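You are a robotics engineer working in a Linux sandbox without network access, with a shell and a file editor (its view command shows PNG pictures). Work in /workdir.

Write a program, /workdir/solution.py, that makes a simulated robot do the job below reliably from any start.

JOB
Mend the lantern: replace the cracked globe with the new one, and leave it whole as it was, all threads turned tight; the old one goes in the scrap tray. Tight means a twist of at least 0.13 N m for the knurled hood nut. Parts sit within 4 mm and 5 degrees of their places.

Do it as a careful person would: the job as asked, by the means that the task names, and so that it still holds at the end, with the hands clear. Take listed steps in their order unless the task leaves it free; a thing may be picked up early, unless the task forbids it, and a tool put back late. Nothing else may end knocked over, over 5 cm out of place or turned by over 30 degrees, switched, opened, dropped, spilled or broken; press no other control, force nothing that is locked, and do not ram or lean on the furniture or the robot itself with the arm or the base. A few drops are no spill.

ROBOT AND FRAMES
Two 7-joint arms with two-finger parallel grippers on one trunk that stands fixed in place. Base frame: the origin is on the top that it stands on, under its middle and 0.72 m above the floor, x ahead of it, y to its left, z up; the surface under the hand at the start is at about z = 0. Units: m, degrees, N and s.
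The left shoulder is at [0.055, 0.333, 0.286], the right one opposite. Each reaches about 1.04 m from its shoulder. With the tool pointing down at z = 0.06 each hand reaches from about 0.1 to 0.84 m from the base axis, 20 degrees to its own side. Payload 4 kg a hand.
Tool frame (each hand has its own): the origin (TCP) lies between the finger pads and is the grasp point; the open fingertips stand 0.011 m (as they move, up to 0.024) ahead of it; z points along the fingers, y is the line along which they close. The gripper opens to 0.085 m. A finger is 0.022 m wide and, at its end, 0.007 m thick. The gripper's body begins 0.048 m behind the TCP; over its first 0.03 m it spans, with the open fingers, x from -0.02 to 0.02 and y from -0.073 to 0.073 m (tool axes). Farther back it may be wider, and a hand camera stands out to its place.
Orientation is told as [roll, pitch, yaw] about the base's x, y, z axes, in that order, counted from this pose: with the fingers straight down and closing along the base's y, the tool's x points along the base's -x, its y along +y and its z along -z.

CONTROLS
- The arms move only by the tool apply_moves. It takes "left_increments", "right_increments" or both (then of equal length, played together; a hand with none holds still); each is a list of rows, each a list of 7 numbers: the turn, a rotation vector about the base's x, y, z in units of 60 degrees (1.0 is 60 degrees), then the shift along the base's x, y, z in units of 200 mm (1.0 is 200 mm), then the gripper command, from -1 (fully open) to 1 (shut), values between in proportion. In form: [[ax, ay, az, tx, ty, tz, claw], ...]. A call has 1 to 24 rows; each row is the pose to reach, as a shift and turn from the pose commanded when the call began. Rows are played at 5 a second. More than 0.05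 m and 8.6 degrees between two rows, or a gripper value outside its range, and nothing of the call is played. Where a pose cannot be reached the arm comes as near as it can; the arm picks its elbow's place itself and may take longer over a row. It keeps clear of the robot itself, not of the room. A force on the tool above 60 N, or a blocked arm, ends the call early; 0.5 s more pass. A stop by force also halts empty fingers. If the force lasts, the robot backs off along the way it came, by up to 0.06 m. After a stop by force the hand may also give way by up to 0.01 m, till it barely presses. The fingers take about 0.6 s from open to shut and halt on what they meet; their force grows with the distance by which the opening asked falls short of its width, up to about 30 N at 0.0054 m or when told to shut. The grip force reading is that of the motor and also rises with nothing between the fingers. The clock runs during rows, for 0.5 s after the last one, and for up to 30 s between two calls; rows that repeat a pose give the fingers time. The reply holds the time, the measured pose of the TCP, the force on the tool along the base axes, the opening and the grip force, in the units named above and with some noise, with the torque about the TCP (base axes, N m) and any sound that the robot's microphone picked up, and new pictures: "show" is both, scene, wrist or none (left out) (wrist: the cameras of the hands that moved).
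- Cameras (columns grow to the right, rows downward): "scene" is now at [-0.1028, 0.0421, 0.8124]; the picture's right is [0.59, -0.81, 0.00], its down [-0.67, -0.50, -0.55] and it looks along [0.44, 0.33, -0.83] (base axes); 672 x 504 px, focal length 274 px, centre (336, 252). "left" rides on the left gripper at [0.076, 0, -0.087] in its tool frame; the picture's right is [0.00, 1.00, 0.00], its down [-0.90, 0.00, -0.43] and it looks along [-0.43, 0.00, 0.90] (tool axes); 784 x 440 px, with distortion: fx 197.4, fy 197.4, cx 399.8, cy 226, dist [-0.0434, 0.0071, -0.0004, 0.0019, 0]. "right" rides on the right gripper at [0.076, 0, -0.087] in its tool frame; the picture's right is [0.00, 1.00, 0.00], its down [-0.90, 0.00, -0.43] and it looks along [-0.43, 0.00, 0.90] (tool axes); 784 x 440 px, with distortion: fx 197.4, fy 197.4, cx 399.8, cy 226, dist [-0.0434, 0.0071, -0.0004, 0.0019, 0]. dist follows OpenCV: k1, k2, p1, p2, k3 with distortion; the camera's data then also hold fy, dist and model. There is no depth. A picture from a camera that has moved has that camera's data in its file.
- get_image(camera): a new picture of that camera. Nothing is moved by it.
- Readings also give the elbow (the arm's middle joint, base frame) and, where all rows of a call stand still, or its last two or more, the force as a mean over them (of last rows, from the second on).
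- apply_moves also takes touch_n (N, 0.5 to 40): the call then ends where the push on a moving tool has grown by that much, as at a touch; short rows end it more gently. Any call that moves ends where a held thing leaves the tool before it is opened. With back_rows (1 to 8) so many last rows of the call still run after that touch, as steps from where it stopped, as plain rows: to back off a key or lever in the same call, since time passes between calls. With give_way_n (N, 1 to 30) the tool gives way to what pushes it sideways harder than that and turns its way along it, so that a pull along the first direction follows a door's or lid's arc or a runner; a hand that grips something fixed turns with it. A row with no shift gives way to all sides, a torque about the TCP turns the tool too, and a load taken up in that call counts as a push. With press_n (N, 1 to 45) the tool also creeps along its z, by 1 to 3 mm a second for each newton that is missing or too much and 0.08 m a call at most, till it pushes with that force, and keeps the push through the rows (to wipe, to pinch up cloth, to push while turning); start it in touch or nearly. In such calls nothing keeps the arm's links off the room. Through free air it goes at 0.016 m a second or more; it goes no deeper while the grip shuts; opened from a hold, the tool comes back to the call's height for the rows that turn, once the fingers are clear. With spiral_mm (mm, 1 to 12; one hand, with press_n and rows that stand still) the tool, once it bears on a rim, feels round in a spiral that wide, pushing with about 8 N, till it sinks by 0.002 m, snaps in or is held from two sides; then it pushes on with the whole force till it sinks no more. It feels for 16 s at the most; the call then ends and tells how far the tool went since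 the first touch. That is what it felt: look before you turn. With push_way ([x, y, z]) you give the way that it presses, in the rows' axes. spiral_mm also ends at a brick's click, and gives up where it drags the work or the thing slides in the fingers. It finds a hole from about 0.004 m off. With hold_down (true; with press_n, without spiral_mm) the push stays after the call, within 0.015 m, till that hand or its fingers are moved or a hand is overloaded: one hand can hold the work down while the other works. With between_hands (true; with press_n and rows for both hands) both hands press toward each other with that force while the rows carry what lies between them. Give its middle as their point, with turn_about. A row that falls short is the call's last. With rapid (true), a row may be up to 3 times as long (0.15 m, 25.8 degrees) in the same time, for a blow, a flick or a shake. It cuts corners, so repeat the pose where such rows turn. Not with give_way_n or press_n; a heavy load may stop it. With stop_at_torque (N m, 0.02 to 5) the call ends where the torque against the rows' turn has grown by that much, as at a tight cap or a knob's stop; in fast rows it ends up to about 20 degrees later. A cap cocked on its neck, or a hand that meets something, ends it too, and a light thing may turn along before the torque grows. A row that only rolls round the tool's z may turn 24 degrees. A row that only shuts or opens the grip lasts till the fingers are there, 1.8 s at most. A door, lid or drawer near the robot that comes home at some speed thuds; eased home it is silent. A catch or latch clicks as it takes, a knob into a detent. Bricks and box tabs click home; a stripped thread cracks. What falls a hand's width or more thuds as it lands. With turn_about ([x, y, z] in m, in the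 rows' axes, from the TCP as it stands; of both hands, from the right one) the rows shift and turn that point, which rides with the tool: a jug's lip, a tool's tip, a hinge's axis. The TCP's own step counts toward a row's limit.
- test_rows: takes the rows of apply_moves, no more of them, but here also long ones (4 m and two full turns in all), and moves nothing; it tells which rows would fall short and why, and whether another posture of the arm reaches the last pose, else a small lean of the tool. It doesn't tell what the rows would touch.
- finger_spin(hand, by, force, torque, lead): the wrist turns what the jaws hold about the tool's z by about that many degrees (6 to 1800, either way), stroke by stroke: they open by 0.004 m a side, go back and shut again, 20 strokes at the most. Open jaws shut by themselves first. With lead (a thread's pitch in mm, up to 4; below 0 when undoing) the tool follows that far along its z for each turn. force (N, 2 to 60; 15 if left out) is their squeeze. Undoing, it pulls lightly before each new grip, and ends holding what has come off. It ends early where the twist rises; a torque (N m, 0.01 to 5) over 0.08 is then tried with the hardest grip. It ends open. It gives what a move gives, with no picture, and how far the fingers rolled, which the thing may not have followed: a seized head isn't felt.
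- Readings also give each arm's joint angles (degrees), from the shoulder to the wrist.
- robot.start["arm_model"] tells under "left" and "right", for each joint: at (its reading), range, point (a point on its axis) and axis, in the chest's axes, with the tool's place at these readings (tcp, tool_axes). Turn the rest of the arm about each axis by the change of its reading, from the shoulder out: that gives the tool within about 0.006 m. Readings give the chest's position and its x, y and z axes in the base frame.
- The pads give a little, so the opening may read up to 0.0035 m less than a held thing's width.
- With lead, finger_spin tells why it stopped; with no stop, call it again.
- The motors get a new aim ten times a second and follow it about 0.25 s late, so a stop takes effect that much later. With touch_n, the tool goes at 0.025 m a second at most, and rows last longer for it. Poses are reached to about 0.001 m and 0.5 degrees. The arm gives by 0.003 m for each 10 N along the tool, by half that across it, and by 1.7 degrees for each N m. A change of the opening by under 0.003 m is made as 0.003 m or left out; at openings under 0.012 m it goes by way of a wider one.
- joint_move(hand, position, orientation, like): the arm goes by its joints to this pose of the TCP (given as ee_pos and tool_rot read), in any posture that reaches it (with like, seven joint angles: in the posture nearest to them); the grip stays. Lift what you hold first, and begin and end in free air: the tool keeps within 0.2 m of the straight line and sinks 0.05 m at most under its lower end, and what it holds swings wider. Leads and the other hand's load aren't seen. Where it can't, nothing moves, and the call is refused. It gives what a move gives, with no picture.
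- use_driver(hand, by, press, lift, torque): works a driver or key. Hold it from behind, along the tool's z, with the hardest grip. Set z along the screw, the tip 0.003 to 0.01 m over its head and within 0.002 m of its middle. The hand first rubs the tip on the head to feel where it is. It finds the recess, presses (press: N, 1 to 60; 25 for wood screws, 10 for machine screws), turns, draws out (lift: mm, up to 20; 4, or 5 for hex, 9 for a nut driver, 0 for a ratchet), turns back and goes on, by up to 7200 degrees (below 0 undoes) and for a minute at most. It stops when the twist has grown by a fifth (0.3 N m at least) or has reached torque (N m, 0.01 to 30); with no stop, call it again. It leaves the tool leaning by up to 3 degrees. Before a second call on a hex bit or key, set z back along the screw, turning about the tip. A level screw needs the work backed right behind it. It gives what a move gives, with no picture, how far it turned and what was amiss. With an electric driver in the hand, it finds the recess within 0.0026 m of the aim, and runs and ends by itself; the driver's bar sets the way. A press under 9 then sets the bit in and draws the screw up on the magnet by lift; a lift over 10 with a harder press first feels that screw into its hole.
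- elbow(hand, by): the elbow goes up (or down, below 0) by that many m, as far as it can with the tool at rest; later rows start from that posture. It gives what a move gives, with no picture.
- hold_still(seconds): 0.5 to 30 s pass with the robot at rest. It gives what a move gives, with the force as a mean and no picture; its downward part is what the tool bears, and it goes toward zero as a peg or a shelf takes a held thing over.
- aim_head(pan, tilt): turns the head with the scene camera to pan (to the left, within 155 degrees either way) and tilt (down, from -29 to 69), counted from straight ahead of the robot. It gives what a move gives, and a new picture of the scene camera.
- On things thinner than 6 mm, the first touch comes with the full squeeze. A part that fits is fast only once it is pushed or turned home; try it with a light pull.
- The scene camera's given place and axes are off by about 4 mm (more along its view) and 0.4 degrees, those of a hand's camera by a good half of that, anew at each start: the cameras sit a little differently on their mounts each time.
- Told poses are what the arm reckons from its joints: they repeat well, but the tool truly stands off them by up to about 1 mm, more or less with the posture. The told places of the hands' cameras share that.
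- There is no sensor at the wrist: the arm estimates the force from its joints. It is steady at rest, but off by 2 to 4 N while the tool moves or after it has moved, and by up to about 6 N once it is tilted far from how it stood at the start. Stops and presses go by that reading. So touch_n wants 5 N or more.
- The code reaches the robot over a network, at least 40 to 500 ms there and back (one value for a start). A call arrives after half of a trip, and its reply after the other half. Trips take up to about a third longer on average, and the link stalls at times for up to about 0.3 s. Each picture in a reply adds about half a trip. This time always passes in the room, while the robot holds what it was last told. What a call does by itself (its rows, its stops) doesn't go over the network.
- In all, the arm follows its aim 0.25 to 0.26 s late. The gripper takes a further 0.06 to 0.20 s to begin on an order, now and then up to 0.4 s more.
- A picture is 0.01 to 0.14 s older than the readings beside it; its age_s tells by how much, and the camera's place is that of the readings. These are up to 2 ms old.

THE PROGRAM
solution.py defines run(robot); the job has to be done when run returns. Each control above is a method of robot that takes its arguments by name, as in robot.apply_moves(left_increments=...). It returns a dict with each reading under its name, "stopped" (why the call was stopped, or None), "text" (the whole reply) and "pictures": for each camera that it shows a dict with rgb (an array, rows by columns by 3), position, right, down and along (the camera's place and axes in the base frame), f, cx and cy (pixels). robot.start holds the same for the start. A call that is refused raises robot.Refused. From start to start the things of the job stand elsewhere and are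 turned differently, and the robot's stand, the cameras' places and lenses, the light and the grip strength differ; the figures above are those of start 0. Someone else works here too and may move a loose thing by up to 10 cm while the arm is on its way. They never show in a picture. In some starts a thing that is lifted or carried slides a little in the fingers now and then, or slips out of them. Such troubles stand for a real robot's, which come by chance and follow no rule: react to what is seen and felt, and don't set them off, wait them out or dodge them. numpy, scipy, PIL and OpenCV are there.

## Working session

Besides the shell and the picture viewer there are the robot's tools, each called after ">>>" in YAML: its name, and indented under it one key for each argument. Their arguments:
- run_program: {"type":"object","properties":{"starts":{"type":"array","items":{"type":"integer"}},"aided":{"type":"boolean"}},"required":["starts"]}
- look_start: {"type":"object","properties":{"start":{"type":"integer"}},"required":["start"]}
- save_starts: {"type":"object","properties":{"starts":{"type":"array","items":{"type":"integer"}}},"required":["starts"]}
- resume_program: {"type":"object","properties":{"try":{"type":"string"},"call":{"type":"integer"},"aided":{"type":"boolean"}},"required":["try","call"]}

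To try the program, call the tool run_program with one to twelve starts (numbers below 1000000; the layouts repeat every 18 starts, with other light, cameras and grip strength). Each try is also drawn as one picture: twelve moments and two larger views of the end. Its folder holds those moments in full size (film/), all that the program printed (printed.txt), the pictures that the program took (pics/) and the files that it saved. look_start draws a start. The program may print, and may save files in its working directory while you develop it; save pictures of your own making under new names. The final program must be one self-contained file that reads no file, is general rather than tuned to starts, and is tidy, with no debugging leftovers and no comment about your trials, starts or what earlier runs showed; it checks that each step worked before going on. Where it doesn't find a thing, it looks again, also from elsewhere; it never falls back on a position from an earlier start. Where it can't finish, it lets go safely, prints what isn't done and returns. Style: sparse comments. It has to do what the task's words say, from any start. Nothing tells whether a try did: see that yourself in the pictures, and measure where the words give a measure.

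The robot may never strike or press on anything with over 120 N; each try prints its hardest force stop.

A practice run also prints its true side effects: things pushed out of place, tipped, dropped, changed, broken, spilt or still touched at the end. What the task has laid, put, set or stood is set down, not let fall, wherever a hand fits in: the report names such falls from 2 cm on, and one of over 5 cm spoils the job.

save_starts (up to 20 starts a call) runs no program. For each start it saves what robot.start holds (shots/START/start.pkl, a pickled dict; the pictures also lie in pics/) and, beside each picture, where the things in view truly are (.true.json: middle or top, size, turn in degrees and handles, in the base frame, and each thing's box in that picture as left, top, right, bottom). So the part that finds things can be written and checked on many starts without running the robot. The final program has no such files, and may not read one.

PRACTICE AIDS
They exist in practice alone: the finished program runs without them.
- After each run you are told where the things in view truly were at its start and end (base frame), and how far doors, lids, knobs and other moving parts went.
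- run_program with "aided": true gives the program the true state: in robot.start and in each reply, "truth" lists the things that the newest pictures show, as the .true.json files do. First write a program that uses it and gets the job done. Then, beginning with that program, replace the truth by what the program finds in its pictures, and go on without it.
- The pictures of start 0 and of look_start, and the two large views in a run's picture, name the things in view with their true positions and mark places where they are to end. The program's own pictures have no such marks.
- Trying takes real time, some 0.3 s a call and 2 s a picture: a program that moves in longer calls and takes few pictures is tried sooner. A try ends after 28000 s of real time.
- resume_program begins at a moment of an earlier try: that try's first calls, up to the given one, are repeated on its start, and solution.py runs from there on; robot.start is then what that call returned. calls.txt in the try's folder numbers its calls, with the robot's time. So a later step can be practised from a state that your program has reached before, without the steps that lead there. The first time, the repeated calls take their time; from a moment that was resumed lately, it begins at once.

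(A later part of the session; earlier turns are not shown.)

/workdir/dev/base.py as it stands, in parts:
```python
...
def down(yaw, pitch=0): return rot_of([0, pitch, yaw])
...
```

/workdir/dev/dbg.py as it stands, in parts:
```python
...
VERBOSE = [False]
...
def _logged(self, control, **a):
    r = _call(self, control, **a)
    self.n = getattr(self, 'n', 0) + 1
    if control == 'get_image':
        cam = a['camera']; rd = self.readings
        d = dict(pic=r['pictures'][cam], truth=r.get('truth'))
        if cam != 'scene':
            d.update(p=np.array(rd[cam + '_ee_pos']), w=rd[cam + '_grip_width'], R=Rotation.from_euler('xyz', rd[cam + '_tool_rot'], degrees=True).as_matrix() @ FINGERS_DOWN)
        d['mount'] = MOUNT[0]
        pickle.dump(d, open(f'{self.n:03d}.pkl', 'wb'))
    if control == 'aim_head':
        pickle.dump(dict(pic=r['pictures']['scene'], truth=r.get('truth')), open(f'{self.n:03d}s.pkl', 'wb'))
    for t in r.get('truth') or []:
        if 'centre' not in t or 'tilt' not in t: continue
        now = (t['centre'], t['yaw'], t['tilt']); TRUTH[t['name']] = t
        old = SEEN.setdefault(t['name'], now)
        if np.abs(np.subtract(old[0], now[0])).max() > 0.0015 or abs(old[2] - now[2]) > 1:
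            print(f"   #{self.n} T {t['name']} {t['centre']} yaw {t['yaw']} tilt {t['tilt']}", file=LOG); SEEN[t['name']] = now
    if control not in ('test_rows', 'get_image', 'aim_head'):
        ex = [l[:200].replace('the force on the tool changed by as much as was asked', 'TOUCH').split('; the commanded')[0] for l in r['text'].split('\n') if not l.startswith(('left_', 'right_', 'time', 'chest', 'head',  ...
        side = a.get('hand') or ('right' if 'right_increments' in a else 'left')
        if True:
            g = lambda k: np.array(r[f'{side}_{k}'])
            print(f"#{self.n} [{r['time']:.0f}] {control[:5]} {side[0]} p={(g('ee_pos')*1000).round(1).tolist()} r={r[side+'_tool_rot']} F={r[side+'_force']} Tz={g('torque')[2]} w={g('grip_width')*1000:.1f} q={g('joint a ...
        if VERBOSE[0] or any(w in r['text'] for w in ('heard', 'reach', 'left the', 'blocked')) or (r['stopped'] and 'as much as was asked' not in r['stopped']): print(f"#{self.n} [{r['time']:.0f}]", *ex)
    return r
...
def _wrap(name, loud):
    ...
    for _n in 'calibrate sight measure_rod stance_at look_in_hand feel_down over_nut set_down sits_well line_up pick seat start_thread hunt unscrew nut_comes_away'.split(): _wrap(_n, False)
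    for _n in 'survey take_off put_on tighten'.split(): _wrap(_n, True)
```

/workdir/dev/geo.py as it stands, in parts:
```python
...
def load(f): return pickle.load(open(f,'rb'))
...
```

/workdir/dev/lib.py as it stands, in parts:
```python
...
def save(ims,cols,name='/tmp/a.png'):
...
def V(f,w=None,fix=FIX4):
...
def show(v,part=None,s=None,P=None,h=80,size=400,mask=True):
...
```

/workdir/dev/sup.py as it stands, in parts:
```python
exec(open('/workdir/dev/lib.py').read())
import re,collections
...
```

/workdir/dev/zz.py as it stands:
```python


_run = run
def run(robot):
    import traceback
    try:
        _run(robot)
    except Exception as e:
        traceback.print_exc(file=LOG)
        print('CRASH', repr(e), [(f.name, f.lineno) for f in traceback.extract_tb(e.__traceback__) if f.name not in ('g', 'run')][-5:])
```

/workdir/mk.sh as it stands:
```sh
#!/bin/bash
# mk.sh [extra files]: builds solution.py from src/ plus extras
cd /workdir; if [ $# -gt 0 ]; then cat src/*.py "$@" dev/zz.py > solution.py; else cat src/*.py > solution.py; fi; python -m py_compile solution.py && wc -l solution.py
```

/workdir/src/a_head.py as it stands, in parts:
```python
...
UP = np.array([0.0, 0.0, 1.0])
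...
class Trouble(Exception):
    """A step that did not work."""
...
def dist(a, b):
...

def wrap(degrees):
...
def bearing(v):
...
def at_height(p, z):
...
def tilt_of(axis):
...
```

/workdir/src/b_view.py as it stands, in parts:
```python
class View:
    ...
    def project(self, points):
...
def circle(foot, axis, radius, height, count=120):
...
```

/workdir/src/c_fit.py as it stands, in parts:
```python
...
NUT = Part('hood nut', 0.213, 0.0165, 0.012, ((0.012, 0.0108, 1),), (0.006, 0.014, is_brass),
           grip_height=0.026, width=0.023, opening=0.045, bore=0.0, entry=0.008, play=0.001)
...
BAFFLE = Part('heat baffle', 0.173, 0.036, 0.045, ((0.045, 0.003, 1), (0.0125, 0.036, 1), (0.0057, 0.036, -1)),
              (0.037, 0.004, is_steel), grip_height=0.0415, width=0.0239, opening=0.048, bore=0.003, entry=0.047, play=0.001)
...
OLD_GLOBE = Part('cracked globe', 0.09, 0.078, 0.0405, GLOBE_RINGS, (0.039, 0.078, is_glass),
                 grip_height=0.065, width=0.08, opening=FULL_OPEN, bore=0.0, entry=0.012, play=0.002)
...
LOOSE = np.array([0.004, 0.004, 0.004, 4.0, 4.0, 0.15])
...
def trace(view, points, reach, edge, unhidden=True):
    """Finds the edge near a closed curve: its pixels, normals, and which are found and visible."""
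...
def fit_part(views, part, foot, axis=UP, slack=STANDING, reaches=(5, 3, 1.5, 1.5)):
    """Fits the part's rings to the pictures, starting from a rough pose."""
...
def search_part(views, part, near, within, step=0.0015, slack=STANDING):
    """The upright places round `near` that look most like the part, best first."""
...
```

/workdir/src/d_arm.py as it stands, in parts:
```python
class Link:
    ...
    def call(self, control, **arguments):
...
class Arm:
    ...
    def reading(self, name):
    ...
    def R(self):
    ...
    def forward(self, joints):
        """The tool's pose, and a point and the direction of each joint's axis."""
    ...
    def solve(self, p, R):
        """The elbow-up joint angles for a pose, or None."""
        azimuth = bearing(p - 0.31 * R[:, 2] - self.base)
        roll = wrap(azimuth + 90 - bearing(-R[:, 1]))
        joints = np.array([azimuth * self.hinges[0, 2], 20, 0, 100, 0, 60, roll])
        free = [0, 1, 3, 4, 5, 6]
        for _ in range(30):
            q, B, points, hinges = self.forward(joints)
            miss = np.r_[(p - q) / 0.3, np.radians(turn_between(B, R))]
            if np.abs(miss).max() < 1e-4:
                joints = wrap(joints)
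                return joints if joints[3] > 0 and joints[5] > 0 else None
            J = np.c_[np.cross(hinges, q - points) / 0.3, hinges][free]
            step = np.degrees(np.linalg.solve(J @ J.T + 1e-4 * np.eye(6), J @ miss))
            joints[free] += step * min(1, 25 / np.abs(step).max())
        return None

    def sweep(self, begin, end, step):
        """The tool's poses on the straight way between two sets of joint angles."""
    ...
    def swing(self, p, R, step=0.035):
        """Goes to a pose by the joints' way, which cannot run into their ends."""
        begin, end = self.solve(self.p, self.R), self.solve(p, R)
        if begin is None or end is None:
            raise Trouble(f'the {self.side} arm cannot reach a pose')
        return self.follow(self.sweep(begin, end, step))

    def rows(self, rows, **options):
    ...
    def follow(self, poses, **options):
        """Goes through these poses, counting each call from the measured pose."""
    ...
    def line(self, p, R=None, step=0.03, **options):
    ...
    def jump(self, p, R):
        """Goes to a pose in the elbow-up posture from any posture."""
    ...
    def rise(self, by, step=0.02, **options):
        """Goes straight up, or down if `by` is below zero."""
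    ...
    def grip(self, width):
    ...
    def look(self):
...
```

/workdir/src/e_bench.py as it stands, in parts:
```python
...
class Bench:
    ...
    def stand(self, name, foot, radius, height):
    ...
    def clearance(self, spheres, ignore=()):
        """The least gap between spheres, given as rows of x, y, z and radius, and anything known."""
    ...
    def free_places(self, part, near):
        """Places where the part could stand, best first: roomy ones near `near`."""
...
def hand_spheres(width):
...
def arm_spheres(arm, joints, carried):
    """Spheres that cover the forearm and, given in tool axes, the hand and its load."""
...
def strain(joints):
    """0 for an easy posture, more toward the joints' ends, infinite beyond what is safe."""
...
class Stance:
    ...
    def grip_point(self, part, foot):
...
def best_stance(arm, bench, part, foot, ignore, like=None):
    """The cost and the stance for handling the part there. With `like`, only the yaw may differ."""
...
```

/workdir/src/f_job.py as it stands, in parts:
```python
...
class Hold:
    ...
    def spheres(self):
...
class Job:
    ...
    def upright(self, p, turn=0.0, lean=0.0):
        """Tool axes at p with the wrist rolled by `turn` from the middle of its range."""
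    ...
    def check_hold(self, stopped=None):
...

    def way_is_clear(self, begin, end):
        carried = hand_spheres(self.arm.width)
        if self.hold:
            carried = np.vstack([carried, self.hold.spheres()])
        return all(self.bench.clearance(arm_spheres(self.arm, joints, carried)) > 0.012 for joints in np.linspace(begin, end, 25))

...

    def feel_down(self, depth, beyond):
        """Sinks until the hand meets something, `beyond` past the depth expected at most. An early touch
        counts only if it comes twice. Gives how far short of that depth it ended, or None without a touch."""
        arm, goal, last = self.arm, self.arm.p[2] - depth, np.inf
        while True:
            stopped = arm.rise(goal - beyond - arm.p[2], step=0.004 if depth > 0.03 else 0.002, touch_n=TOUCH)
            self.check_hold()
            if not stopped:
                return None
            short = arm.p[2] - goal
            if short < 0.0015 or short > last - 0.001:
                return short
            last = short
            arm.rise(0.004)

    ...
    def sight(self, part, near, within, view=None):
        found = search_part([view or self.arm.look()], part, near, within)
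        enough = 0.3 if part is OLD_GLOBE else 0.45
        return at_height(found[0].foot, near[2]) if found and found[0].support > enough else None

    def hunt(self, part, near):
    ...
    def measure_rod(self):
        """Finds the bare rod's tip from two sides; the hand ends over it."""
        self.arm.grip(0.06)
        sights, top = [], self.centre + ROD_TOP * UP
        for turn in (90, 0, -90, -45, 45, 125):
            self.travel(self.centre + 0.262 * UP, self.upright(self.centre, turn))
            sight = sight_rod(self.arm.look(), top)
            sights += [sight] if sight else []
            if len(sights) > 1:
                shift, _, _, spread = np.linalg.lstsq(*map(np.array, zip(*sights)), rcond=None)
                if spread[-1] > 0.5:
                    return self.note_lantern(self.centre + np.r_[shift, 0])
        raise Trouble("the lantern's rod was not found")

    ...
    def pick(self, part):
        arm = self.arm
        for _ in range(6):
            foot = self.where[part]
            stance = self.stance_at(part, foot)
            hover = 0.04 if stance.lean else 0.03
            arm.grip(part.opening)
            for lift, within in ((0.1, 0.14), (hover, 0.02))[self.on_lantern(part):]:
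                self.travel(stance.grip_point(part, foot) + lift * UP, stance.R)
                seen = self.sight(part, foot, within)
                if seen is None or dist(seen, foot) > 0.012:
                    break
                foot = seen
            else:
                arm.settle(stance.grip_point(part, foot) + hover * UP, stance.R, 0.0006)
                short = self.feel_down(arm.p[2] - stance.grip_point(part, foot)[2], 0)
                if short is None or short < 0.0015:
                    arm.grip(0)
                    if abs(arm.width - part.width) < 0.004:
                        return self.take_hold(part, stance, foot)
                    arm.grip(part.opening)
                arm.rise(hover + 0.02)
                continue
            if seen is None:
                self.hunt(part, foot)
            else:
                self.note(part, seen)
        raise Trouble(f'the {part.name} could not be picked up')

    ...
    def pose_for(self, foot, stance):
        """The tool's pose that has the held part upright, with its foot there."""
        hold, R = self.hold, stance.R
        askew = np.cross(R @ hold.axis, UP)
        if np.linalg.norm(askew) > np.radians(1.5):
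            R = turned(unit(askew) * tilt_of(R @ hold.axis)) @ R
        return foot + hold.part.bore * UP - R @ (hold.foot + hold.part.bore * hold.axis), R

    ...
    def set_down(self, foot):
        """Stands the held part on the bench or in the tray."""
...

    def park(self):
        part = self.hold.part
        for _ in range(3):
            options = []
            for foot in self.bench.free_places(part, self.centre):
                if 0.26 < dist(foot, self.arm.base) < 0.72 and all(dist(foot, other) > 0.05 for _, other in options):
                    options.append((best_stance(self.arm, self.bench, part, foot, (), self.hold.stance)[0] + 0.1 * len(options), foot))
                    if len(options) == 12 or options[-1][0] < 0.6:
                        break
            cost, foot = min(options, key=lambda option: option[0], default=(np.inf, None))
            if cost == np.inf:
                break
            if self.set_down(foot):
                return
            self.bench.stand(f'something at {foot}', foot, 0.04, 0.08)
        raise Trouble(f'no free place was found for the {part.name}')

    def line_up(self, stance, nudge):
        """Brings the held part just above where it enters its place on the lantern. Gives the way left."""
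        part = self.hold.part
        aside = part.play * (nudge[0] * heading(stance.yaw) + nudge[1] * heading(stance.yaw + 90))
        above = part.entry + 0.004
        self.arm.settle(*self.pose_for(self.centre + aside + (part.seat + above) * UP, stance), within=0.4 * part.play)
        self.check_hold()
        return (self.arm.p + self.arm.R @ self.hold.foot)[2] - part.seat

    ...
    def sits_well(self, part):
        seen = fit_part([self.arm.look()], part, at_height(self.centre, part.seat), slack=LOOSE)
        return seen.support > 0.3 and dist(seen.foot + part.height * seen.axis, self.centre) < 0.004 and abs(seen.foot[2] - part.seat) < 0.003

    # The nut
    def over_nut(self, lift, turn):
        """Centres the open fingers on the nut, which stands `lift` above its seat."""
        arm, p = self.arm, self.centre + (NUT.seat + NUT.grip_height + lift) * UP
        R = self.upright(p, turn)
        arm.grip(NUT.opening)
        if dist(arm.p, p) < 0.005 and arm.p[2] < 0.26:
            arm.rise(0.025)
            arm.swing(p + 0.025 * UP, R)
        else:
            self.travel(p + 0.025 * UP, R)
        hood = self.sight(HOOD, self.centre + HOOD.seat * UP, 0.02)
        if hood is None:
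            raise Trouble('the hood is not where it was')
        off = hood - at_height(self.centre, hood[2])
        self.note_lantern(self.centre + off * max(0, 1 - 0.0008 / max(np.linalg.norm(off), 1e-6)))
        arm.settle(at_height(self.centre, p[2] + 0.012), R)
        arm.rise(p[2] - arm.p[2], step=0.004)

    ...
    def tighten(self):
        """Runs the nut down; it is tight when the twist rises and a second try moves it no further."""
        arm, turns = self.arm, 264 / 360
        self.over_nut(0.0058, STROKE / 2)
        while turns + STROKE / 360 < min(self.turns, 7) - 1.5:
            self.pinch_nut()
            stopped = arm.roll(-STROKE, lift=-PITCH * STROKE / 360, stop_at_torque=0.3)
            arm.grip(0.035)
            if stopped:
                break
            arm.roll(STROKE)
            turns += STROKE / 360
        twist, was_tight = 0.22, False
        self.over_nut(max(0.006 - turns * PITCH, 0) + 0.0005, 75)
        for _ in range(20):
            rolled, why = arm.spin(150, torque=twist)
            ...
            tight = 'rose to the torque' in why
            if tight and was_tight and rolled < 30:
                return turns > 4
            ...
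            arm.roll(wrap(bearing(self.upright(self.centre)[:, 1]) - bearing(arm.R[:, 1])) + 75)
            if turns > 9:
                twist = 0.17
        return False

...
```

```bash
cd /workdir && python - <<'E'
p='src/d_arm.py'; s=open(p).read()
s=s.replace("roll = wrap(azimuth + 90 - bearing(-R[:, 1]))","roll = wrap(azimuth + 90 - bearing(-R[:, 1])) * (1 if self.side == 'left' else -1)")
s=s.replace('''        return self.follow(self.sweep(begin, end, step))
''','''        poses = self.sweep(begin, end, step)
        for k in range(0, len(poses), 12):
            self.raise_elbow()
            stopped = self.follow(poses[k:k + 12])
            if stopped:
                return stopped
        return self.raise_elbow()

    def raise_elbow(self):
        """The elbow wanders while the tool moves; this brings it back up."""
        joints = self.solve(self.p, self.R)
        if joints is not None and np.linalg.norm(self.forward(joints)[2][3] - self.reading('elbow')) > 0.07:
            self.link.call('elbow', hand=self.side, by=0.3)
''')
open(p,'w').write(s)

p='src/f_job.py'; s=open(p).read()
a=s.index("    def way_is_clear("); b=s.index("    def feel_down(")
s=s[:a]+'''    def way_is_clear(self, begin, end, opening):
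        carried = hand_spheres(opening or self.arm.width)
        if self.hold:
            carried = np.vstack([carried, self.hold.spheres()])
        return all(self.bench.clearance(arm_spheres(self.arm, joints, carried)) > 0.012 for joints in np.linspace(begin, end, 25))

    def route(self, p, R, opening=None):
        """The lowest clear way to a pose: straight up, across and straight down. Gives both heights."""
        arm, here = self.arm, self.arm.p
        for floor in (0, 0.12, 0.18, 0.24, 0.28, 0.32, 0.36, 0.41, 0.47):
            heights = max(here[2], floor), max(p[2], floor)
            begin, end = arm.solve(at_height(here, heights[0]), arm.R), arm.solve(at_height(p, heights[1]), R)
            if begin is not None and end is not None and self.way_is_clear(begin, end, opening):
                return heights
        return None

    def unwind(self):
        """Brings the upper arm's roll back to its middle, with the empty hand high up."""
        arm = self.arm
        if not self.hold and abs(arm.joints[2]) > 65:
            p = at_height(arm.p, max(arm.p[2], 0.36))
            if strain(arm.solve(p, arm.R)) < np.inf:
                self.check_hold(arm.line(p))
                arm.jump(p, self.upright(p))

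    def travel(self, p, R, opening=None):
        self.unwind()
        heights = self.route(p, R, opening)
        if heights is None:
            raise Trouble('there is no clear way for the arm')
        if heights[0] > self.arm.p[2] + 0.001:
            self.check_hold(self.arm.rise(heights[0] - self.arm.p[2]))
        if opening and abs(opening - self.arm.width) > 0.002:
            self.arm.grip(opening)
        self.check_hold(self.arm.swing(at_height(p, heights[1]), R))
        if heights[1] > p[2]:
            self.check_hold(self.arm.line(p, R))

'''+s[b:]
s=s.replace('''        self.arm.grip(0.06)
        sights, top''','''        sights, top''')
s=s.replace("self.travel(self.centre + 0.262 * UP, self.upright(self.centre, turn))","self.travel(self.centre + 0.262 * UP, self.upright(self.centre, turn), 0.06)")
s=s.replace('''            arm.grip(part.opening)
            for lift''','''            for lift''')
s=s.replace("self.travel(stance.grip_point(part, foot) + lift * UP, stance.R)","self.travel(stance.grip_point(part, foot) + lift * UP, stance.R, part.opening)")
s=s.replace('''        arm.grip(NUT.opening)
        if dist(arm.p, p) < 0.005 and arm.p[2] < 0.26:
            arm.rise(0.025)''','''        if dist(arm.p, p) < 0.005 and arm.p[2] < 0.26:
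            arm.grip(NUT.opening)
            arm.rise(0.025)''')
s=s.replace("self.travel(p + 0.025 * UP, R)\n        hood","self.travel(p + 0.025 * UP, R, NUT.opening)\n        hood")
s=s.replace('''        found = search_part([view or self.arm.look()], part, near, within)
        enough = 0.3 if part is OLD_GLOBE else 0.45
        return at_height(found[0].foot, near[2]) if found and found[0].support > enough else None
''','''        """Where the part stands now. Less is asked of a sighting at the very place expected."""
        for seen in search_part([view or self.arm.look()], part, near, within):
            if seen.support > (0.28 if dist(seen.foot, near) < 0.005 else 0.45):
                return at_height(seen.foot, near[2])
        return None
''')
a=s.index("    def park("); b=s.index("    def line_up(")
s=s[:a]+'''    def parking_place(self):
        """A free place for the held part that the arm gets to with ease."""
        part, base, options = self.hold.part, self.arm.base, []
        for foot in self.bench.free_places(part, self.centre):
            if 0.24 < dist(foot, base) < 0.72 and all(dist(foot, other) > 0.05 for _, other in options):
                cost, stance = best_stance(self.arm, self.bench, part, foot, (), self.hold.stance)
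                if cost < np.inf and not self.route(*self.pose_for(foot + 0.05 * UP, stance)):
                    cost = np.inf
                swing = abs(wrap(bearing(foot - base) - bearing(self.centre - base)))
                options.append((cost + 0.05 * len(options) + (swing / 120) ** 2, foot))
                if len(options) == 24 or min(cost for cost, _ in options) < 0.5 + 0.05 * len(options):
                    break
        cost, foot = min(options, key=lambda option: option[0], default=(np.inf, None))
        if cost == np.inf:
            raise Trouble(f'there is no free place for the {part.name}')
        return foot

    def park(self):
        for _ in range(3):
            foot = self.parking_place()
            if self.set_down(foot):
                return
            self.bench.stand(f'something at {foot}', foot, 0.04, 0.08)
        raise Trouble(f'the {self.hold.part.name} could not be set down')

'''+s[b:]
s=s.replace('''        seen = fit_part([self.arm.look()], part, at_height(self.centre, part.seat), slack=LOOSE)
        return seen.support > 0.3 and dist(seen.foot + part.height * seen.axis, self.centre) < 0.004 and abs(seen.foot[2] - part.seat) < 0.003
''','''        top_only = replace(part, rings=part.rings[:2])
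        seen = fit_part([self.arm.look()], top_only, at_height(self.centre, part.seat), slack=LOOSE)
        off = seen.foot + part.rings[0][1] * (seen.axis - UP) - at_height(self.centre, part.seat)
        return seen.support > 0.25 and np.hypot(*off[:2]) < 0.0033 and abs(off[2]) < 0.003
''')
s=s.replace('''        twist, was_tight = 0.22, False
''','''        twist, was_tight = 0.2, False
''').replace("if tight and was_tight and rolled < 30:","if tight and was_tight and rolled < 10:")
s=s.replace('''            if turns > 9:
                twist = 0.17
''','''            if tight or turns > 9:
                twist = 0.18
''')
s=s.replace("if np.linalg.norm(askew) > np.radians(1.5):","if np.linalg.norm(askew) > np.radians(2.0):")
open(p,'w').write(s)
p='dev/dbg.py'; s=open(p).read()
s=s.replace("if VERBOSE[0] or any(","if control != 'elbow' and 'rose to the torque' not in r['text'] and (VERBOSE[0] or any(").replace("not in r['stopped']): print","not in r['stopped'])): print")
s=s.replace("for _n in 'survey take_off put_on tighten'.split(): _wrap(_n, True)","for _n in 'survey take_off put_on'.split(): _wrap(_n, False)\n    _wrap('tighten', True)")
open(p,'w').write(s)
E
./mk.sh dev/dbg.py
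```

```text
1291 solution.py
```

>>> run_program:
  starts: [37,38,39,41,42,43,45,46,47,49]
  aided: true

```text
start 37: the program ran to its end; ended at 1015 s after 383 calls; force stops 0; side effects: none; picture: runs/023_start37/film.png
truly, at the start (base frame, m): globe middle [0.493, 0.244, 0.039], turned 142.0 degrees; globe guard middle [0.311, 0.142, 0.132], turned 45.0 degrees; lantern hood middle [0.311, 0.142, 0.195], turned 45.0 degrees; knurled hood nut middle [0.311, 0.142, 0.221], turned 45.0 degrees; cracked globe middle [0.311, 0.142, 0.129], turned 45.0 degrees; scrap top [0.113, -0.085, 0.004], turned 45.0 degrees; storm lantern middle [0.309, 0.14, 0.11], turned 45.0 degrees
truly, at the end (base frame, m): globe middle [0.311, 0.142, 0.129], turned -103.0 degrees; globe guard middle [0.312, 0.141, 0.132], turned 40.0 degrees; lantern hood middle [0.311, 0.141, 0.195], turned 44.0 degrees; knurled hood nut middle [0.311, 0.141, 0.221], turned 35.0 degrees; cracked globe middle [0.112, -0.075, 0.043], turned -141.0 degrees; scrap top [0.113, -0.085, 0.004], turned 45.0 degrees; storm lantern middle [0.309, 0.139, 0.11], turned 45.0 degrees
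#335 [721] stopped in row 7 (left hand): the torque grew by the amount asked
#381 [1010] tighten() -> True
tight True

start 38: the program ran to its end; ended at 318 s after 151 calls; force stops 0; side effects: none; picture: runs/023_start38/film.png
truly, at the start (base frame, m): globe middle [0.431, 0.263, 0.039], turned -17.0 degrees; globe guard middle [0.311, 0.141, 0.132], turned 45.0 degrees; lantern hood middle [0.311, 0.141, 0.195], turned 45.0 degrees; knurled hood nut middle [0.311, 0.141, 0.221], turned 45.0 degrees; cracked globe middle [0.311, 0.141, 0.129], turned 45.0 degrees; scrap top [0.113, -0.085, 0.004], turned 45.0 degrees; storm lantern middle [0.309, 0.14, 0.11], turned 45.0 degrees; lantern leaflet middle [0.363, 0.551, 0.133], turned 39.0 degrees
truly, at the end (base frame, m): globe middle [0.431, 0.263, 0.039], turned -17.0 degrees; globe guard middle [0.541, 0.11, 0.042], turned 63.0 degrees; heat baffle middle [0.332, -0.019, 0.018], turned 29.0 degrees; lantern hood middle [0.59, 0.301, 0.018], turned 78.0 degrees; knurled hood nut middle [0.431, 0.062, 0.008], turned -74.0 degrees; cracked globe middle [0.311, 0.141, 0.129], turned 45.0 degrees; scrap top [0.113, -0.085, 0.004], turned 45.0 degrees; storm lantern middle [0.309, 0.14, 0.11], turned 45.0 degrees
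#149 [316] heard: thud stopped in row 6 (left hand): the held thing left the tool
CRASH Trouble('the globe guard was dropped') [('take_off', 1176), ('lost', 1182)]

start 39: the program ran to its end; ended at 376 s after 187 calls; force stops 0; side effects: none; picture: runs/023_start39/film.png
truly, at the start (base frame, m): globe middle [0.153, 0.168, 0.039], turned 96.0 degrees; globe guard middle [0.255, 0.283, 0.132], turned -135.0 degrees; lantern hood middle [0.255, 0.283, 0.195], turned -135.0 degrees; knurled hood nut middle [0.255, 0.283, 0.221], turned -135.0 degrees; cracked globe middle [0.255, 0.283, 0.129], turned -135.0 degrees; scrap top [0.453, 0.509, 0.004], turned -135.0 degrees; lantern leaflet middle [0.396, -0.018, 0.133], turned -126.0 degrees; storm lantern middle [0.256, 0.285, 0.11], turned -135.0 degrees
truly, at the end (base frame, m): globe middle [0.153, 0.168, 0.039], turned 96.0 degrees; globe guard middle [0.654, 0.183, 0.042], turned 85.0 degrees; heat baffle middle [0.175, 0.023, 0.018], turned 148.0 degrees; lantern hood middle [0.535, 0.303, 0.018], turned -125.0 degrees; knurled hood nut middle [0.393, 0.323, 0.008], turned -8.0 degrees; cracked globe middle [0.254, 0.283, 0.129], turned -141.0 degrees; scrap top [0.453, 0.509, 0.004], turned -135.0 degrees; storm lantern middle [0.257, 0.284, 0.11], turned -135.0 degrees; lantern leaflet middle [0.396, -0.018, 0.133], turned -126.0 degrees; scrap tray middle [0.453, 0.509, 0.015], turned -135.0 degrees
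#185 [374] stopped in row 8 (left hand): the held thing left the tool
CRASH Trouble('the cracked globe was dropped') [('take_off', 1176), ('lost', 1182)]

start 41: the program ran to its end; ended at 359 s after 160 calls; force stops 0; side effects: none; picture: runs/023_start41/film.png
truly, at the start (base frame, m): globe middle [0.181, 0.296, 0.039], turned -3.0 degrees; globe guard middle [0.12, 0.12, 0.132], turned 90.0 degrees; lantern hood middle [0.12, 0.12, 0.195], turned 90.0 degrees; knurled hood nut middle [0.12, 0.12, 0.221], turned 90.0 degrees; cracked globe middle [0.12, 0.12, 0.129], turned 90.0 degrees; scrap top [0.14, -0.18, 0.004], turned 90.0 degrees
truly, at the end (base frame, m): globe middle [0.181, 0.296, 0.039], turned -3.0 degrees; globe guard middle [0.121, 0.117, 0.132], turned 94.0 degrees; heat baffle middle [0.261, 0.079, 0.018], turned 142.0 degrees; lantern hood middle [0.2, 0.599, 0.018], turned -129.0 degrees; knurled hood nut middle [0.199, 0.0, 0.008], turned -147.0 degrees; cracked globe middle [0.12, 0.118, 0.129], turned 90.0 degrees; scrap top [0.14, -0.18, 0.004], turned 90.0 degrees; storm lantern middle [0.12, 0.117, 0.11], turned 90.0 degrees; scrap tray middle [0.14, -0.18, 0.015], turned 90.0 degrees; lantern leaflet middle [-0.123, 0.365, 0.133], turned 83.0 degrees
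#158 [356] stopped in row 1 (left hand): the held thing left the tool
CRASH Trouble('the globe guard was dropped') [('take_off', 1176), ('lost', 1182)]

start 42: the program ran to its end; ended at 747 s after 374 calls; force stops 0; side effects: none; picture: runs/023_start42/film.png
truly, at the start (base frame, m): globe middle [0.482, 0.319, 0.039], turned -43.0 degrees; globe guard middle [0.382, 0.212, 0.132], turned 45.0 degrees; lantern hood middle [0.382, 0.212, 0.195], turned 45.0 degrees; knurled hood nut middle [0.382, 0.212, 0.221], turned 45.0 degrees; cracked globe middle [0.382, 0.212, 0.129], turned 45.0 degrees; scrap top [0.184, -0.014, 0.004], turned 45.0 degrees; storm lantern middle [0.38, 0.21, 0.11], turned 45.0 degrees; lantern leaflet middle [0.296, 0.517, 0.133], turned 27.0 degrees; scrap tray middle [0.184, -0.014, 0.015], turned 45.0 degrees
truly, at the end (base frame, m): globe middle [0.383, 0.211, 0.129], turned 98.0 degrees; globe guard middle [0.381, 0.212, 0.132], turned 46.0 degrees; lantern hood middle [0.381, 0.212, 0.195], turned 45.0 degrees; knurled hood nut middle [0.382, 0.212, 0.221], turned -120.0 degrees; cracked globe middle [0.188, -0.015, 0.043], turned -155.0 degrees; scrap top [0.184, -0.014, 0.004], turned 45.0 degrees; storm lantern middle [0.38, 0.21, 0.11], turned 45.0 degrees; lantern leaflet middle [0.296, 0.517, 0.133], turned 27.0 degrees
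#372 [743] tighten() -> True
tight True

start 43: the program ran to its end; ended at 728 s after 424 calls; force stops 0; side effects: none; picture: runs/023_start43/film.png
truly, at the start (base frame, m): globe middle [0.105, 0.122, 0.039], turned 74.0 degrees; globe guard middle [0.255, 0.354, 0.132], turned -135.0 degrees; lantern hood middle [0.255, 0.354, 0.195], turned -135.0 degrees; knurled hood nut middle [0.255, 0.354, 0.221], turned -135.0 degrees; cracked globe middle [0.255, 0.354, 0.129], turned -135.0 degrees; scrap top [0.453, 0.58, 0.004], turned -135.0 degrees; lantern leaflet middle [0.407, 0.115, 0.133], turned -138.0 degrees; storm lantern middle [0.256, 0.355, 0.11], turned -135.0 degrees
truly, at the end (base frame, m): globe middle [0.255, 0.353, 0.129], turned 68.0 degrees; globe guard middle [0.254, 0.353, 0.132], turned -135.0 degrees; heat baffle middle [0.276, 0.554, 0.018], turned -112.0 degrees; lantern hood middle [0.615, 0.393, 0.018], turned -135.0 degrees; knurled hood nut middle [0.395, 0.393, 0.008], turned -13.0 degrees; cracked globe middle [0.453, 0.578, 0.043], turned -139.0 degrees; scrap top [0.453, 0.58, 0.004], turned -135.0 degrees; scrap tray middle [0.453, 0.58, 0.015], turned -135.0 degrees; storm lantern middle [0.256, 0.355, 0.11], turned -135.0 degrees; lantern leaflet middle [0.407, 0.115, 0.133], turned -138.0 degrees
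CRASH Trouble('the heat baffle could not be put on') [('put_on', 1199)]

start 45: the program ran to its end; ended at 330 s after 138 calls; force stops 0; side effects: none; picture: runs/023_start45/film.png
truly, at the start (base frame, m): globe middle [0.201, 0.166, 0.039], turned -116.0 degrees; globe guard middle [0.212, -0.042, 0.132], turned 135.0 degrees; lantern hood middle [0.212, -0.042, 0.195], turned 135.0 degrees; knurled hood nut middle [0.212, -0.042, 0.221], turned 135.0 degrees; cracked globe middle [0.212, -0.042, 0.129], turned 135.0 degrees; scrap top [0.438, -0.241, 0.004], turned 135.0 degrees; storm lantern middle [0.214, -0.044, 0.11], turned 135.0 degrees; scrap tray middle [0.438, -0.241, 0.015], turned 135.0 degrees
truly, at the end (base frame, m): globe middle [0.201, 0.166, 0.039], turned -116.0 degrees; globe guard middle [0.212, -0.042, 0.132], turned 134.0 degrees; heat baffle middle [0.211, -0.043, 0.191], turned 130.0 degrees; lantern hood middle [0.372, -0.063, 0.018], turned 114.0 degrees; knurled hood nut middle [0.332, 0.037, 0.008], turned -116.0 degrees; cracked globe middle [0.212, -0.043, 0.129], turned 135.0 degrees; scrap top [0.438, -0.241, 0.004], turned 135.0 degrees; storm lantern middle [0.214, -0.044, 0.11], turned 135.0 degrees; scrap tray middle [0.438, -0.241, 0.015], turned 135.0 degrees; lantern leaflet middle [-0.19, -0.106, 0.133], turned 135.0 degrees
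#136 [327] stopped in row 4 (right hand): the held thing left the tool
CRASH Trouble('the heat baffle was dropped') [('take_off', 1176), ('lost', 1182)]

start 46: the program ran to its end; ended at 764 s after 380 calls; force stops 0; side effects: none; picture: runs/023_start46/film.png
truly, at the start (base frame, m): globe middle [0.463, 0.301, 0.039], turned 56.0 degrees; globe guard middle [0.311, 0.142, 0.132], turned 45.0 degrees; lantern hood middle [0.311, 0.142, 0.195], turned 45.0 degrees; knurled hood nut middle [0.311, 0.142, 0.221], turned 45.0 degrees; cracked globe middle [0.311, 0.142, 0.129], turned 45.0 degrees; scrap top [0.113, -0.085, 0.004], turned 45.0 degrees; lantern leaflet middle [0.353, 0.543, 0.133], turned 54.0 degrees; storm lantern middle [0.309, 0.14, 0.11], turned 45.0 degrees
truly, at the end (base frame, m): globe middle [0.31, 0.142, 0.129], turned 163.0 degrees; globe guard middle [0.311, 0.14, 0.132], turned 44.0 degrees; lantern hood middle [0.31, 0.141, 0.195], turned 38.0 degrees; knurled hood nut middle [0.311, 0.141, 0.221], turned -92.0 degrees; cracked globe middle [0.115, -0.078, 0.043], turned -141.0 degrees; scrap top [0.113, -0.085, 0.004], turned 45.0 degrees; storm lantern middle [0.309, 0.139, 0.11], turned 45.0 degrees
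#378 [761] tighten() -> True
tight True

start 47: the program ran to its end; ended at 385 s after 179 calls; force stops 0; side effects: sl globe old was dropped, not set down; picture: runs/023_start47/film.png
truly, at the start (base frame, m): globe middle [0.125, 0.147, 0.039], turned 74.0 degrees; globe guard middle [0.255, 0.283, 0.132], turned -135.0 degrees; lantern hood middle [0.255, 0.283, 0.195], turned -135.0 degrees; knurled hood nut middle [0.255, 0.283, 0.221], turned -135.0 degrees; cracked globe middle [0.255, 0.283, 0.129], turned -135.0 degrees; scrap top [0.453, 0.509, 0.004], turned -135.0 degrees; lantern leaflet middle [0.341, -0.003, 0.133], turned -120.0 degrees; storm lantern middle [0.256, 0.285, 0.11], turned -135.0 degrees
truly, at the end (base frame, m): globe middle [0.125, 0.147, 0.039], turned 74.0 degrees; globe guard middle [0.654, 0.423, 0.042], turned -144.0 degrees; heat baffle middle [0.635, 0.143, 0.018], turned -129.0 degrees; lantern hood middle [0.534, 0.283, 0.018], turned -127.0 degrees; knurled hood nut middle [0.393, 0.323, 0.008], turned -9.0 degrees; cracked globe middle [0.254, 0.282, 0.129], turned -138.0 degrees; scrap top [0.453, 0.509, 0.004], turned -135.0 degrees; storm lantern middle [0.257, 0.284, 0.11], turned -135.0 degrees; lantern leaflet middle [0.341, -0.003, 0.133], turned -120.0 degrees; scrap tray middle [0.453, 0.509, 0.015], turned -135.0 degrees
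#177 [382] heard: thud stopped in row 12 (left hand): the held thing left the tool
CRASH Trouble('the cracked globe was dropped') [('take_off', 1176), ('lost', 1182)]

start 49: the program ran to its end; ended at 768 s after 375 calls; force stops 0; side effects: none; picture: runs/023_start49/film.png
truly, at the start (base frame, m): globe middle [0.478, 0.337, 0.039], turned 114.0 degrees; globe guard middle [0.382, 0.212, 0.132], turned 45.0 degrees; lantern hood middle [0.382, 0.212, 0.195], turned 45.0 degrees; knurled hood nut middle [0.382, 0.212, 0.221], turned 45.0 degrees; cracked globe middle [0.382, 0.212, 0.129], turned 45.0 degrees; scrap top [0.184, -0.014, 0.004], turned 45.0 degrees; storm lantern middle [0.38, 0.21, 0.11], turned 45.0 degrees; lantern leaflet middle [0.28, 0.576, 0.133], turned 46.0 degrees; scrap tray middle [0.184, -0.014, 0.015], turned 45.0 degrees
truly, at the end (base frame, m): globe middle [0.382, 0.212, 0.129], turned -126.0 degrees; globe guard middle [0.381, 0.211, 0.132], turned 46.0 degrees; lantern hood middle [0.381, 0.212, 0.195], turned 45.0 degrees; knurled hood nut middle [0.382, 0.212, 0.221], turned 28.0 degrees; cracked globe middle [0.185, -0.013, 0.043], turned -152.0 degrees; scrap top [0.184, -0.014, 0.004], turned 45.0 degrees; storm lantern middle [0.38, 0.211, 0.11], turned 45.0 degrees
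#373 [764] tighten() -> True
tight True
```

```bash
cd /workdir
for s in 38 39 41 45 47; do echo == $s; grep -v "^  File\|^    \S\|Traceback\|Trouble\|Dropped\|^ *[~^]\|^$\|During" runs/023_start$s/log.txt | tac | awk '/ pick\(/{print; exit} {print}' | tac | sed 's/ q=\[[^]]*\]//; s/ Tz=[-0-9.]*//' | cut -c1-190; done
```

```text
== 38
#145 [308] pick(globe guard) -> None
   #146 T globe guard [0.313, 0.142, 0.152] yaw 43.0 tilt 0
#146 [310] apply l p=[313.0,101.7,203.5] r=[-0.2,35.0,-167.0] F=[-0.5,-3.3,-2.4] w=15.8
   #147 T globe guard [0.312, 0.143, 0.285] yaw 43.0 tilt 0
#147 [313] apply l p=[312.7,102.2,336.8] r=[-0.1,35.0,-167.0] F=[0.1,-5.4,-2.9] w=15.8
#148 [313] look_in_hand() -> <[313.1,142.7,241.9] t0.4 s0.76> foot [-46.6,-39.2,83.3] ax [33.0,0.3,-46.8]
#148 [313] stance_at(globe guard,[492.0,140.7,0.0],St(-167,35,1)) -> St(-144,35,1)
   #149 T globe guard [0.52, 0.089, 0.052] yaw 77.0 tilt 15
#149 [316] apply l p=[508.3,103.3,319.5] r=[0.1,35.0,-143.9] F=[-0.2,-4.6,-2.8] w=0.0 heard: thud stopped in row 6 (left hand): the held thing left the tool
   #150 T globe guard [0.542, 0.11, 0.044] yaw 65.0 tilt 1
   #151 T globe guard [0.541, 0.11, 0.042] yaw 63.0 tilt 0
== 39
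#183 [370] pick(cracked globe) -> None
   #184 T cracked globe [0.257, 0.281, 0.149] yaw -135.0 tilt 0
#184 [372] apply l p=[256.8,281.9,174.6] r=[0.0,35.1,-103.6] F=[-2.0,-1.0,-3.3] w=79.7
   #185 T cracked globe [0.254, 0.283, 0.129] yaw -141.0 tilt 0
#185 [374] apply l p=[256.3,281.4,258.1] r=[0.1,34.8,-103.6] F=[-3.0,-2.3,-0.3] w=15.7 stopped in row 8 (left hand): the held thing left the tool
== 41
#156 [354] pick(globe guard) -> None
   #157 T globe guard [0.122, 0.117, 0.132] yaw 93.0 tilt 0
#157 [356] apply l p=[147.5,91.3,203.2] r=[-0.2,34.7,35.8] F=[-1.5,-0.6,-1.7] w=15.6
#158 [356] apply l p=[148.9,90.3,205.8] r=[-0.2,34.7,35.8] F=[-2.3,1.7,-1.7] w=0.0 stopped in row 1 (left hand): the held thing left the tool
== 45
#134 [324] pick(heat baffle) -> None
   #135 T heat baffle [0.212, -0.042, 0.211] yaw 131.0 tilt 0
#135 [326] apply r p=[211.9,-43.4,234.8] r=[-0.2,-0.1,-117.7] F=[-1.2,0.5,-2.2] w=24.0
   #136 T heat baffle [0.211, -0.043, 0.191] yaw 130.0 tilt 0
#136 [327] apply r p=[212.1,-43.4,270.0] r=[-0.1,-0.1,-117.7] F=[-1.3,-0.4,0.2] w=0.0 stopped in row 4 (right hand): the held thing left the tool
== 47
#175 [378] pick(cracked globe) -> None
   #176 T cracked globe [0.257, 0.281, 0.15] yaw -136.0 tilt 0
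#176 [379] apply l p=[257.5,281.6,175.7] r=[0.0,34.8,-103.9] F=[1.2,0.9,-2.1] w=79.6
   #177 T cracked globe [0.254, 0.282, 0.129] yaw -138.0 tilt 0
#177 [382] apply l p=[256.5,281.7,308.1] r=[0.0,34.6,-103.9] F=[0.6,0.8,-1.3] w=42.3 heard: thud stopped in row 12 (left hand): the held thing left the tool
```

```bash
cd /workdir && sed -n '/put_on(globe guard/,$p' runs/023_start43/log.txt | grep -v "^  File\|^    \S\|apply\|stance_at\|line_up\|Traceback" | cut -c1-130 | head -42; echo; sed -n '/put_on(hood nut/,$p' runs/023_start37/log.txt | grep "T knurled\|finge\|torque" | sed 's/ q=\[[^]]*\]//; s/ r=\[[^]]*\]//'| cut -c1-150 | tail -12
```

```text
#247 [467] put_on(globe guard) -> None
#254 [477] elbow l p=[253.8,354.1,262.0] r=[0.0,-0.3,-166.0] F=[0.4,-0.4,0.1] Tz=0.12 w=59.6 q=[38,-17,34,127,10,68,-24] left hand
#256 [479] elbow l p=[254.1,353.6,262.5] r=[-0.1,0.1,-172.9] F=[-0.7,-0.1,0.3] Tz=-0.06 w=59.6 q=[25,-15,24,127,7,67,-11] left han
#257 [479] measure_rod() -> None C [254.2,354.4,0.0]
#260 [484] elbow l p=[274.7,554.1,141.4] r=[0.0,0.2,-133.7] F=[-1.3,1.2,0.7] Tz=0.02 w=47.6 q=[-19,16,34,126,-14,41,16] left hand 
#261 [484] sight(heat baffle,[274.5,553.5,0.0],0.1400) -> [273.9,553.5,0.0]
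#263 [486] sight(heat baffle,[273.9,553.5,0.0],0.0200) -> [274.0,553.2,0.0]
#264 [490] feel_down(0.0300,0) -> None
#265 [492] pick(heat baffle) -> None
   #266 T heat baffle [0.274, 0.553, 0.053] yaw -96.0 tilt 0
#267 [493] look_in_hand() -> <[274.1,553.5,34.7] t0.1 s0.68> foot [0.6,-0.6,42.3] ax [-0.1,-0.2,-57.3]
   #268 T heat baffle [0.274, 0.553, 0.256] yaw -96.0 tilt 0
   #269 T heat baffle [0.254, 0.354, 0.264] yaw -135.0 tilt 0
#270 [498] look_in_hand() -> <[253.7,353.9,245.2] t0.3 s0.63> foot [0.2,0.1,42.7] ax [0.1,-0.3,-57.3]
   #271 T heat baffle [0.254, 0.355, 0.255] yaw -135.0 tilt 0
   #272 T heat baffle [0.255, 0.354, 0.249] yaw -136.0 tilt 0
   #273 T heat baffle [0.254, 0.355, 0.243] yaw -136.0 tilt 0
   #274 T heat baffle [0.255, 0.354, 0.191] yaw -136.0 tilt 0
#274 [506] feel_down(0.0514,0.0060) -> -0.0009
#276 [508] seat() -> True
#277 [508] sits_well(heat baffle) -> False
#279 [509] sight(heat baffle,[254.2,354.4,173.0],0.0200) -> [254.9,354.4,173.0]
#281 [514] feel_down(0.0306,0) -> None
#282 [515] pick(heat baffle) -> None
   #283 T heat baffle [0.255, 0.354, 0.211] yaw -136.0 tilt 0
   #284 T heat baffle [0.254, 0.353, 0.261] yaw -136.0 tilt 0
#285 [518] look_in_hand() -> <[253.9,353.8,242.2] t0.4 s0.59> foot [-1.5,-0.6,41.8] ax [-0.4,0.2,-57.3]
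   #286 T heat baffle [0.275, 0.554, 0.257] yaw -100.0 tilt 0
   #287 T heat baffle [0.275, 0.552, 0.068] yaw -100.0 tilt 0
#288 [523] look_in_hand() -> <[274.9,552.4,49.5] t0.3 s0.73> foot [-1.4,-0.3,41.5] ax [0.1,0.1,-57.3]
   #289 T heat baffle [0.275, 0.555, 0.058] yaw -100.0 tilt 1
   #290 T heat baffle [0.276, 0.555, 0.018] yaw -101.0 tilt 0
#290 [527] feel_down(0.0400,0.0080) -> -0.0007
#292 [530] set_down([274.5,553.5,0.0]) -> True
#298 [538] measure_rod() -> None C [254.2,353.8,0.0]
#301 [543] elbow l p=[274.5,554.0,141.9] r=[0.0,0.0,-133.9] F=[0.5,-0.4,0.4] Tz=0.03 w=48.4 q=[-12,17,42,126,-17,42,20] left hand 
#302 [543] sight(heat baffle,[274.5,553.5,0.0],0.1400) -> [275.7,554.8,0.0]
#303 [546] elbow l p=[274.5,554.0,141.9] r=[0.0,0.0,-133.9] F=[-0.2,0.1,1.0] Tz=0.08 w=48.4 q=[-32,15,18,126,-7,40,8] left hand ou
#305 [547] sight(heat baffle,[275.7,554.8,0.0],0.0200) -> [275.6,554.7,0.0]
#308 [554] feel_down(0.0300,0) -> None
#309 [556] pick(heat baffle) -> None
   #310 T heat baffle [0.275, 0.554, 0.053] yaw -101.0 tilt 0

#361 [856] finge l p=[311.6,141.5,240.2] F=[0.1,1.1,-1.7] Tz=-0.14 w=36.1 fingers rolled: 150.0 strokes: 2
   #363 T knurled hood nut [0.311, 0.141, 0.221] yaw 40.0 tilt 0
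#363 [876] finge l p=[311.5,141.3,239.2] F=[-0.9,0.9,-2.0] Tz=0.06 w=35.7 fingers rolled: 115.0 strokes: 3 stopped: the twist at the wrist rose to the
#365 [892] finge l p=[311.7,141.4,238.9] F=[1.4,1.5,-2.1] Tz=-0.09 w=36.5 fingers rolled: 18.0 strokes: 2 stopped: the twist at the wrist rose to the 
#367 [907] finge l p=[312.0,141.4,238.7] F=[-0.4,1.3,-1.0] Tz=-0.03 w=36.5 fingers rolled: 22.0 strokes: 2 stopped: the twist at the wrist rose to the
#369 [921] finge l p=[312.3,141.8,238.7] F=[0.0,2.5,-2.5] Tz=-0.06 w=36.5 fingers rolled: 22.0 strokes: 2 stopped: the twist at the wrist rose to the 
#371 [936] finge l p=[312.1,141.8,238.5] F=[0.8,1.3,-1.2] Tz=0.01 w=36.5 fingers rolled: 22.0 strokes: 2 stopped: the twist at the wrist rose to the t
#373 [952] finge l p=[311.9,141.8,238.2] F=[0.4,1.6,-0.8] Tz=-0.16 w=36.5 fingers rolled: 22.0 strokes: 2 stopped: the twist at the wrist rose to the 
#375 [967] finge l p=[311.9,141.4,238.0] F=[2.1,1.5,0.2] Tz=-0.19 w=36.5 fingers rolled: 21.0 strokes: 2 stopped: the twist at the wrist rose to the t
#377 [982] finge l p=[311.6,141.6,237.8] F=[0.3,1.8,-0.8] Tz=-0.12 w=36.5 fingers rolled: 21.0 strokes: 2 stopped: the twist at the wrist rose to the 
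#379 [997] finge l p=[312.0,141.7,237.6] F=[1.0,0.4,-1.9] Tz=-0.07 w=36.5 fingers rolled: 22.0 strokes: 2 stopped: the twist at the wrist rose to the 
#381 [1010] finge l p=[312.3,141.8,237.3] F=[-0.2,2.6,-0.4] Tz=-0.12 w=36.1 fingers rolled: 2.0 strokes: 2 stopped: the twist at the wrist rose to the
```

```bash
cd /workdir
python - <<'E'
exec(open('/workdir/dev/lib.py').read())
ims=[]
for f in ('023_start43/277','021_start7/124','021_start0/259'):
    d=pickle.load(open('runs/'+f+'.pkl','rb')); v=V(f,fix=d['mount'])
    t=[t for t in d['truth'] if t['name']=='heat baffle'][0]; foot=at_height(t['centre'],.173)
    for rings in (BAFFLE.rings,BAFFLE.rings[:2],((.045,.003,0),)+BAFFLE.rings[1:],((.045,.003,0),(.0125,.036,0),(.0057,.036,-1))):
        pt=replace(BAFFLE,rings=rings); s=fit_part([v],pt,foot,slack=LOOSE); print(f,_ if 0 else '',((s.foot-foot)*1000).round(1),round(tilt_of(s.axis),1),round(s.support,2))
    im=show(v,None,None,P=foot,h=70,size=600,mask=False); u=v.project(foot).round(); sc=600/140
    for r in BAFFLE.rings:
        px,n,fd,vis=trace(v,circle(foot,UP,r[0],r[1]),3,r[2])
        for p in (px[fd]-u+70.5)*sc-.5: cv2.circle(im,tuple(p.round().astype(int)),1,(255,0,0),-1)
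    ims.append(im)
save(ims,3)
E
```

```text
023_start43/277  [2.4 0.1 2.9] 1.2 0.64
023_start43/277  [2.6 0.  3.3] 0.7 0.67
023_start43/277  [1.  0.1 1.1] 0.7 0.68
023_start43/277  [1.4 0.1 2. ] 1.2 0.66
021_start7/124  [4.4 0.9 3.8] 0.3 0.48
021_start7/124  [4.5 0.9 4. ] 0.3 0.59
021_start7/124  [2.5 0.7 2.2] 1.1 0.56
021_start7/124  [2.6 0.7 2.3] 1.1 0.62
021_start0/259  [ 0.3 -0.9 -0.6] 0.3 0.58
021_start0/259  [ 0.6 -1.  -1. ] 1.5 0.66
021_start0/259  [ 0.3 -1.  -0.7] 0.4 0.62
021_start0/259  [ 0.4 -1.  -0.3] 0.5 0.66
```

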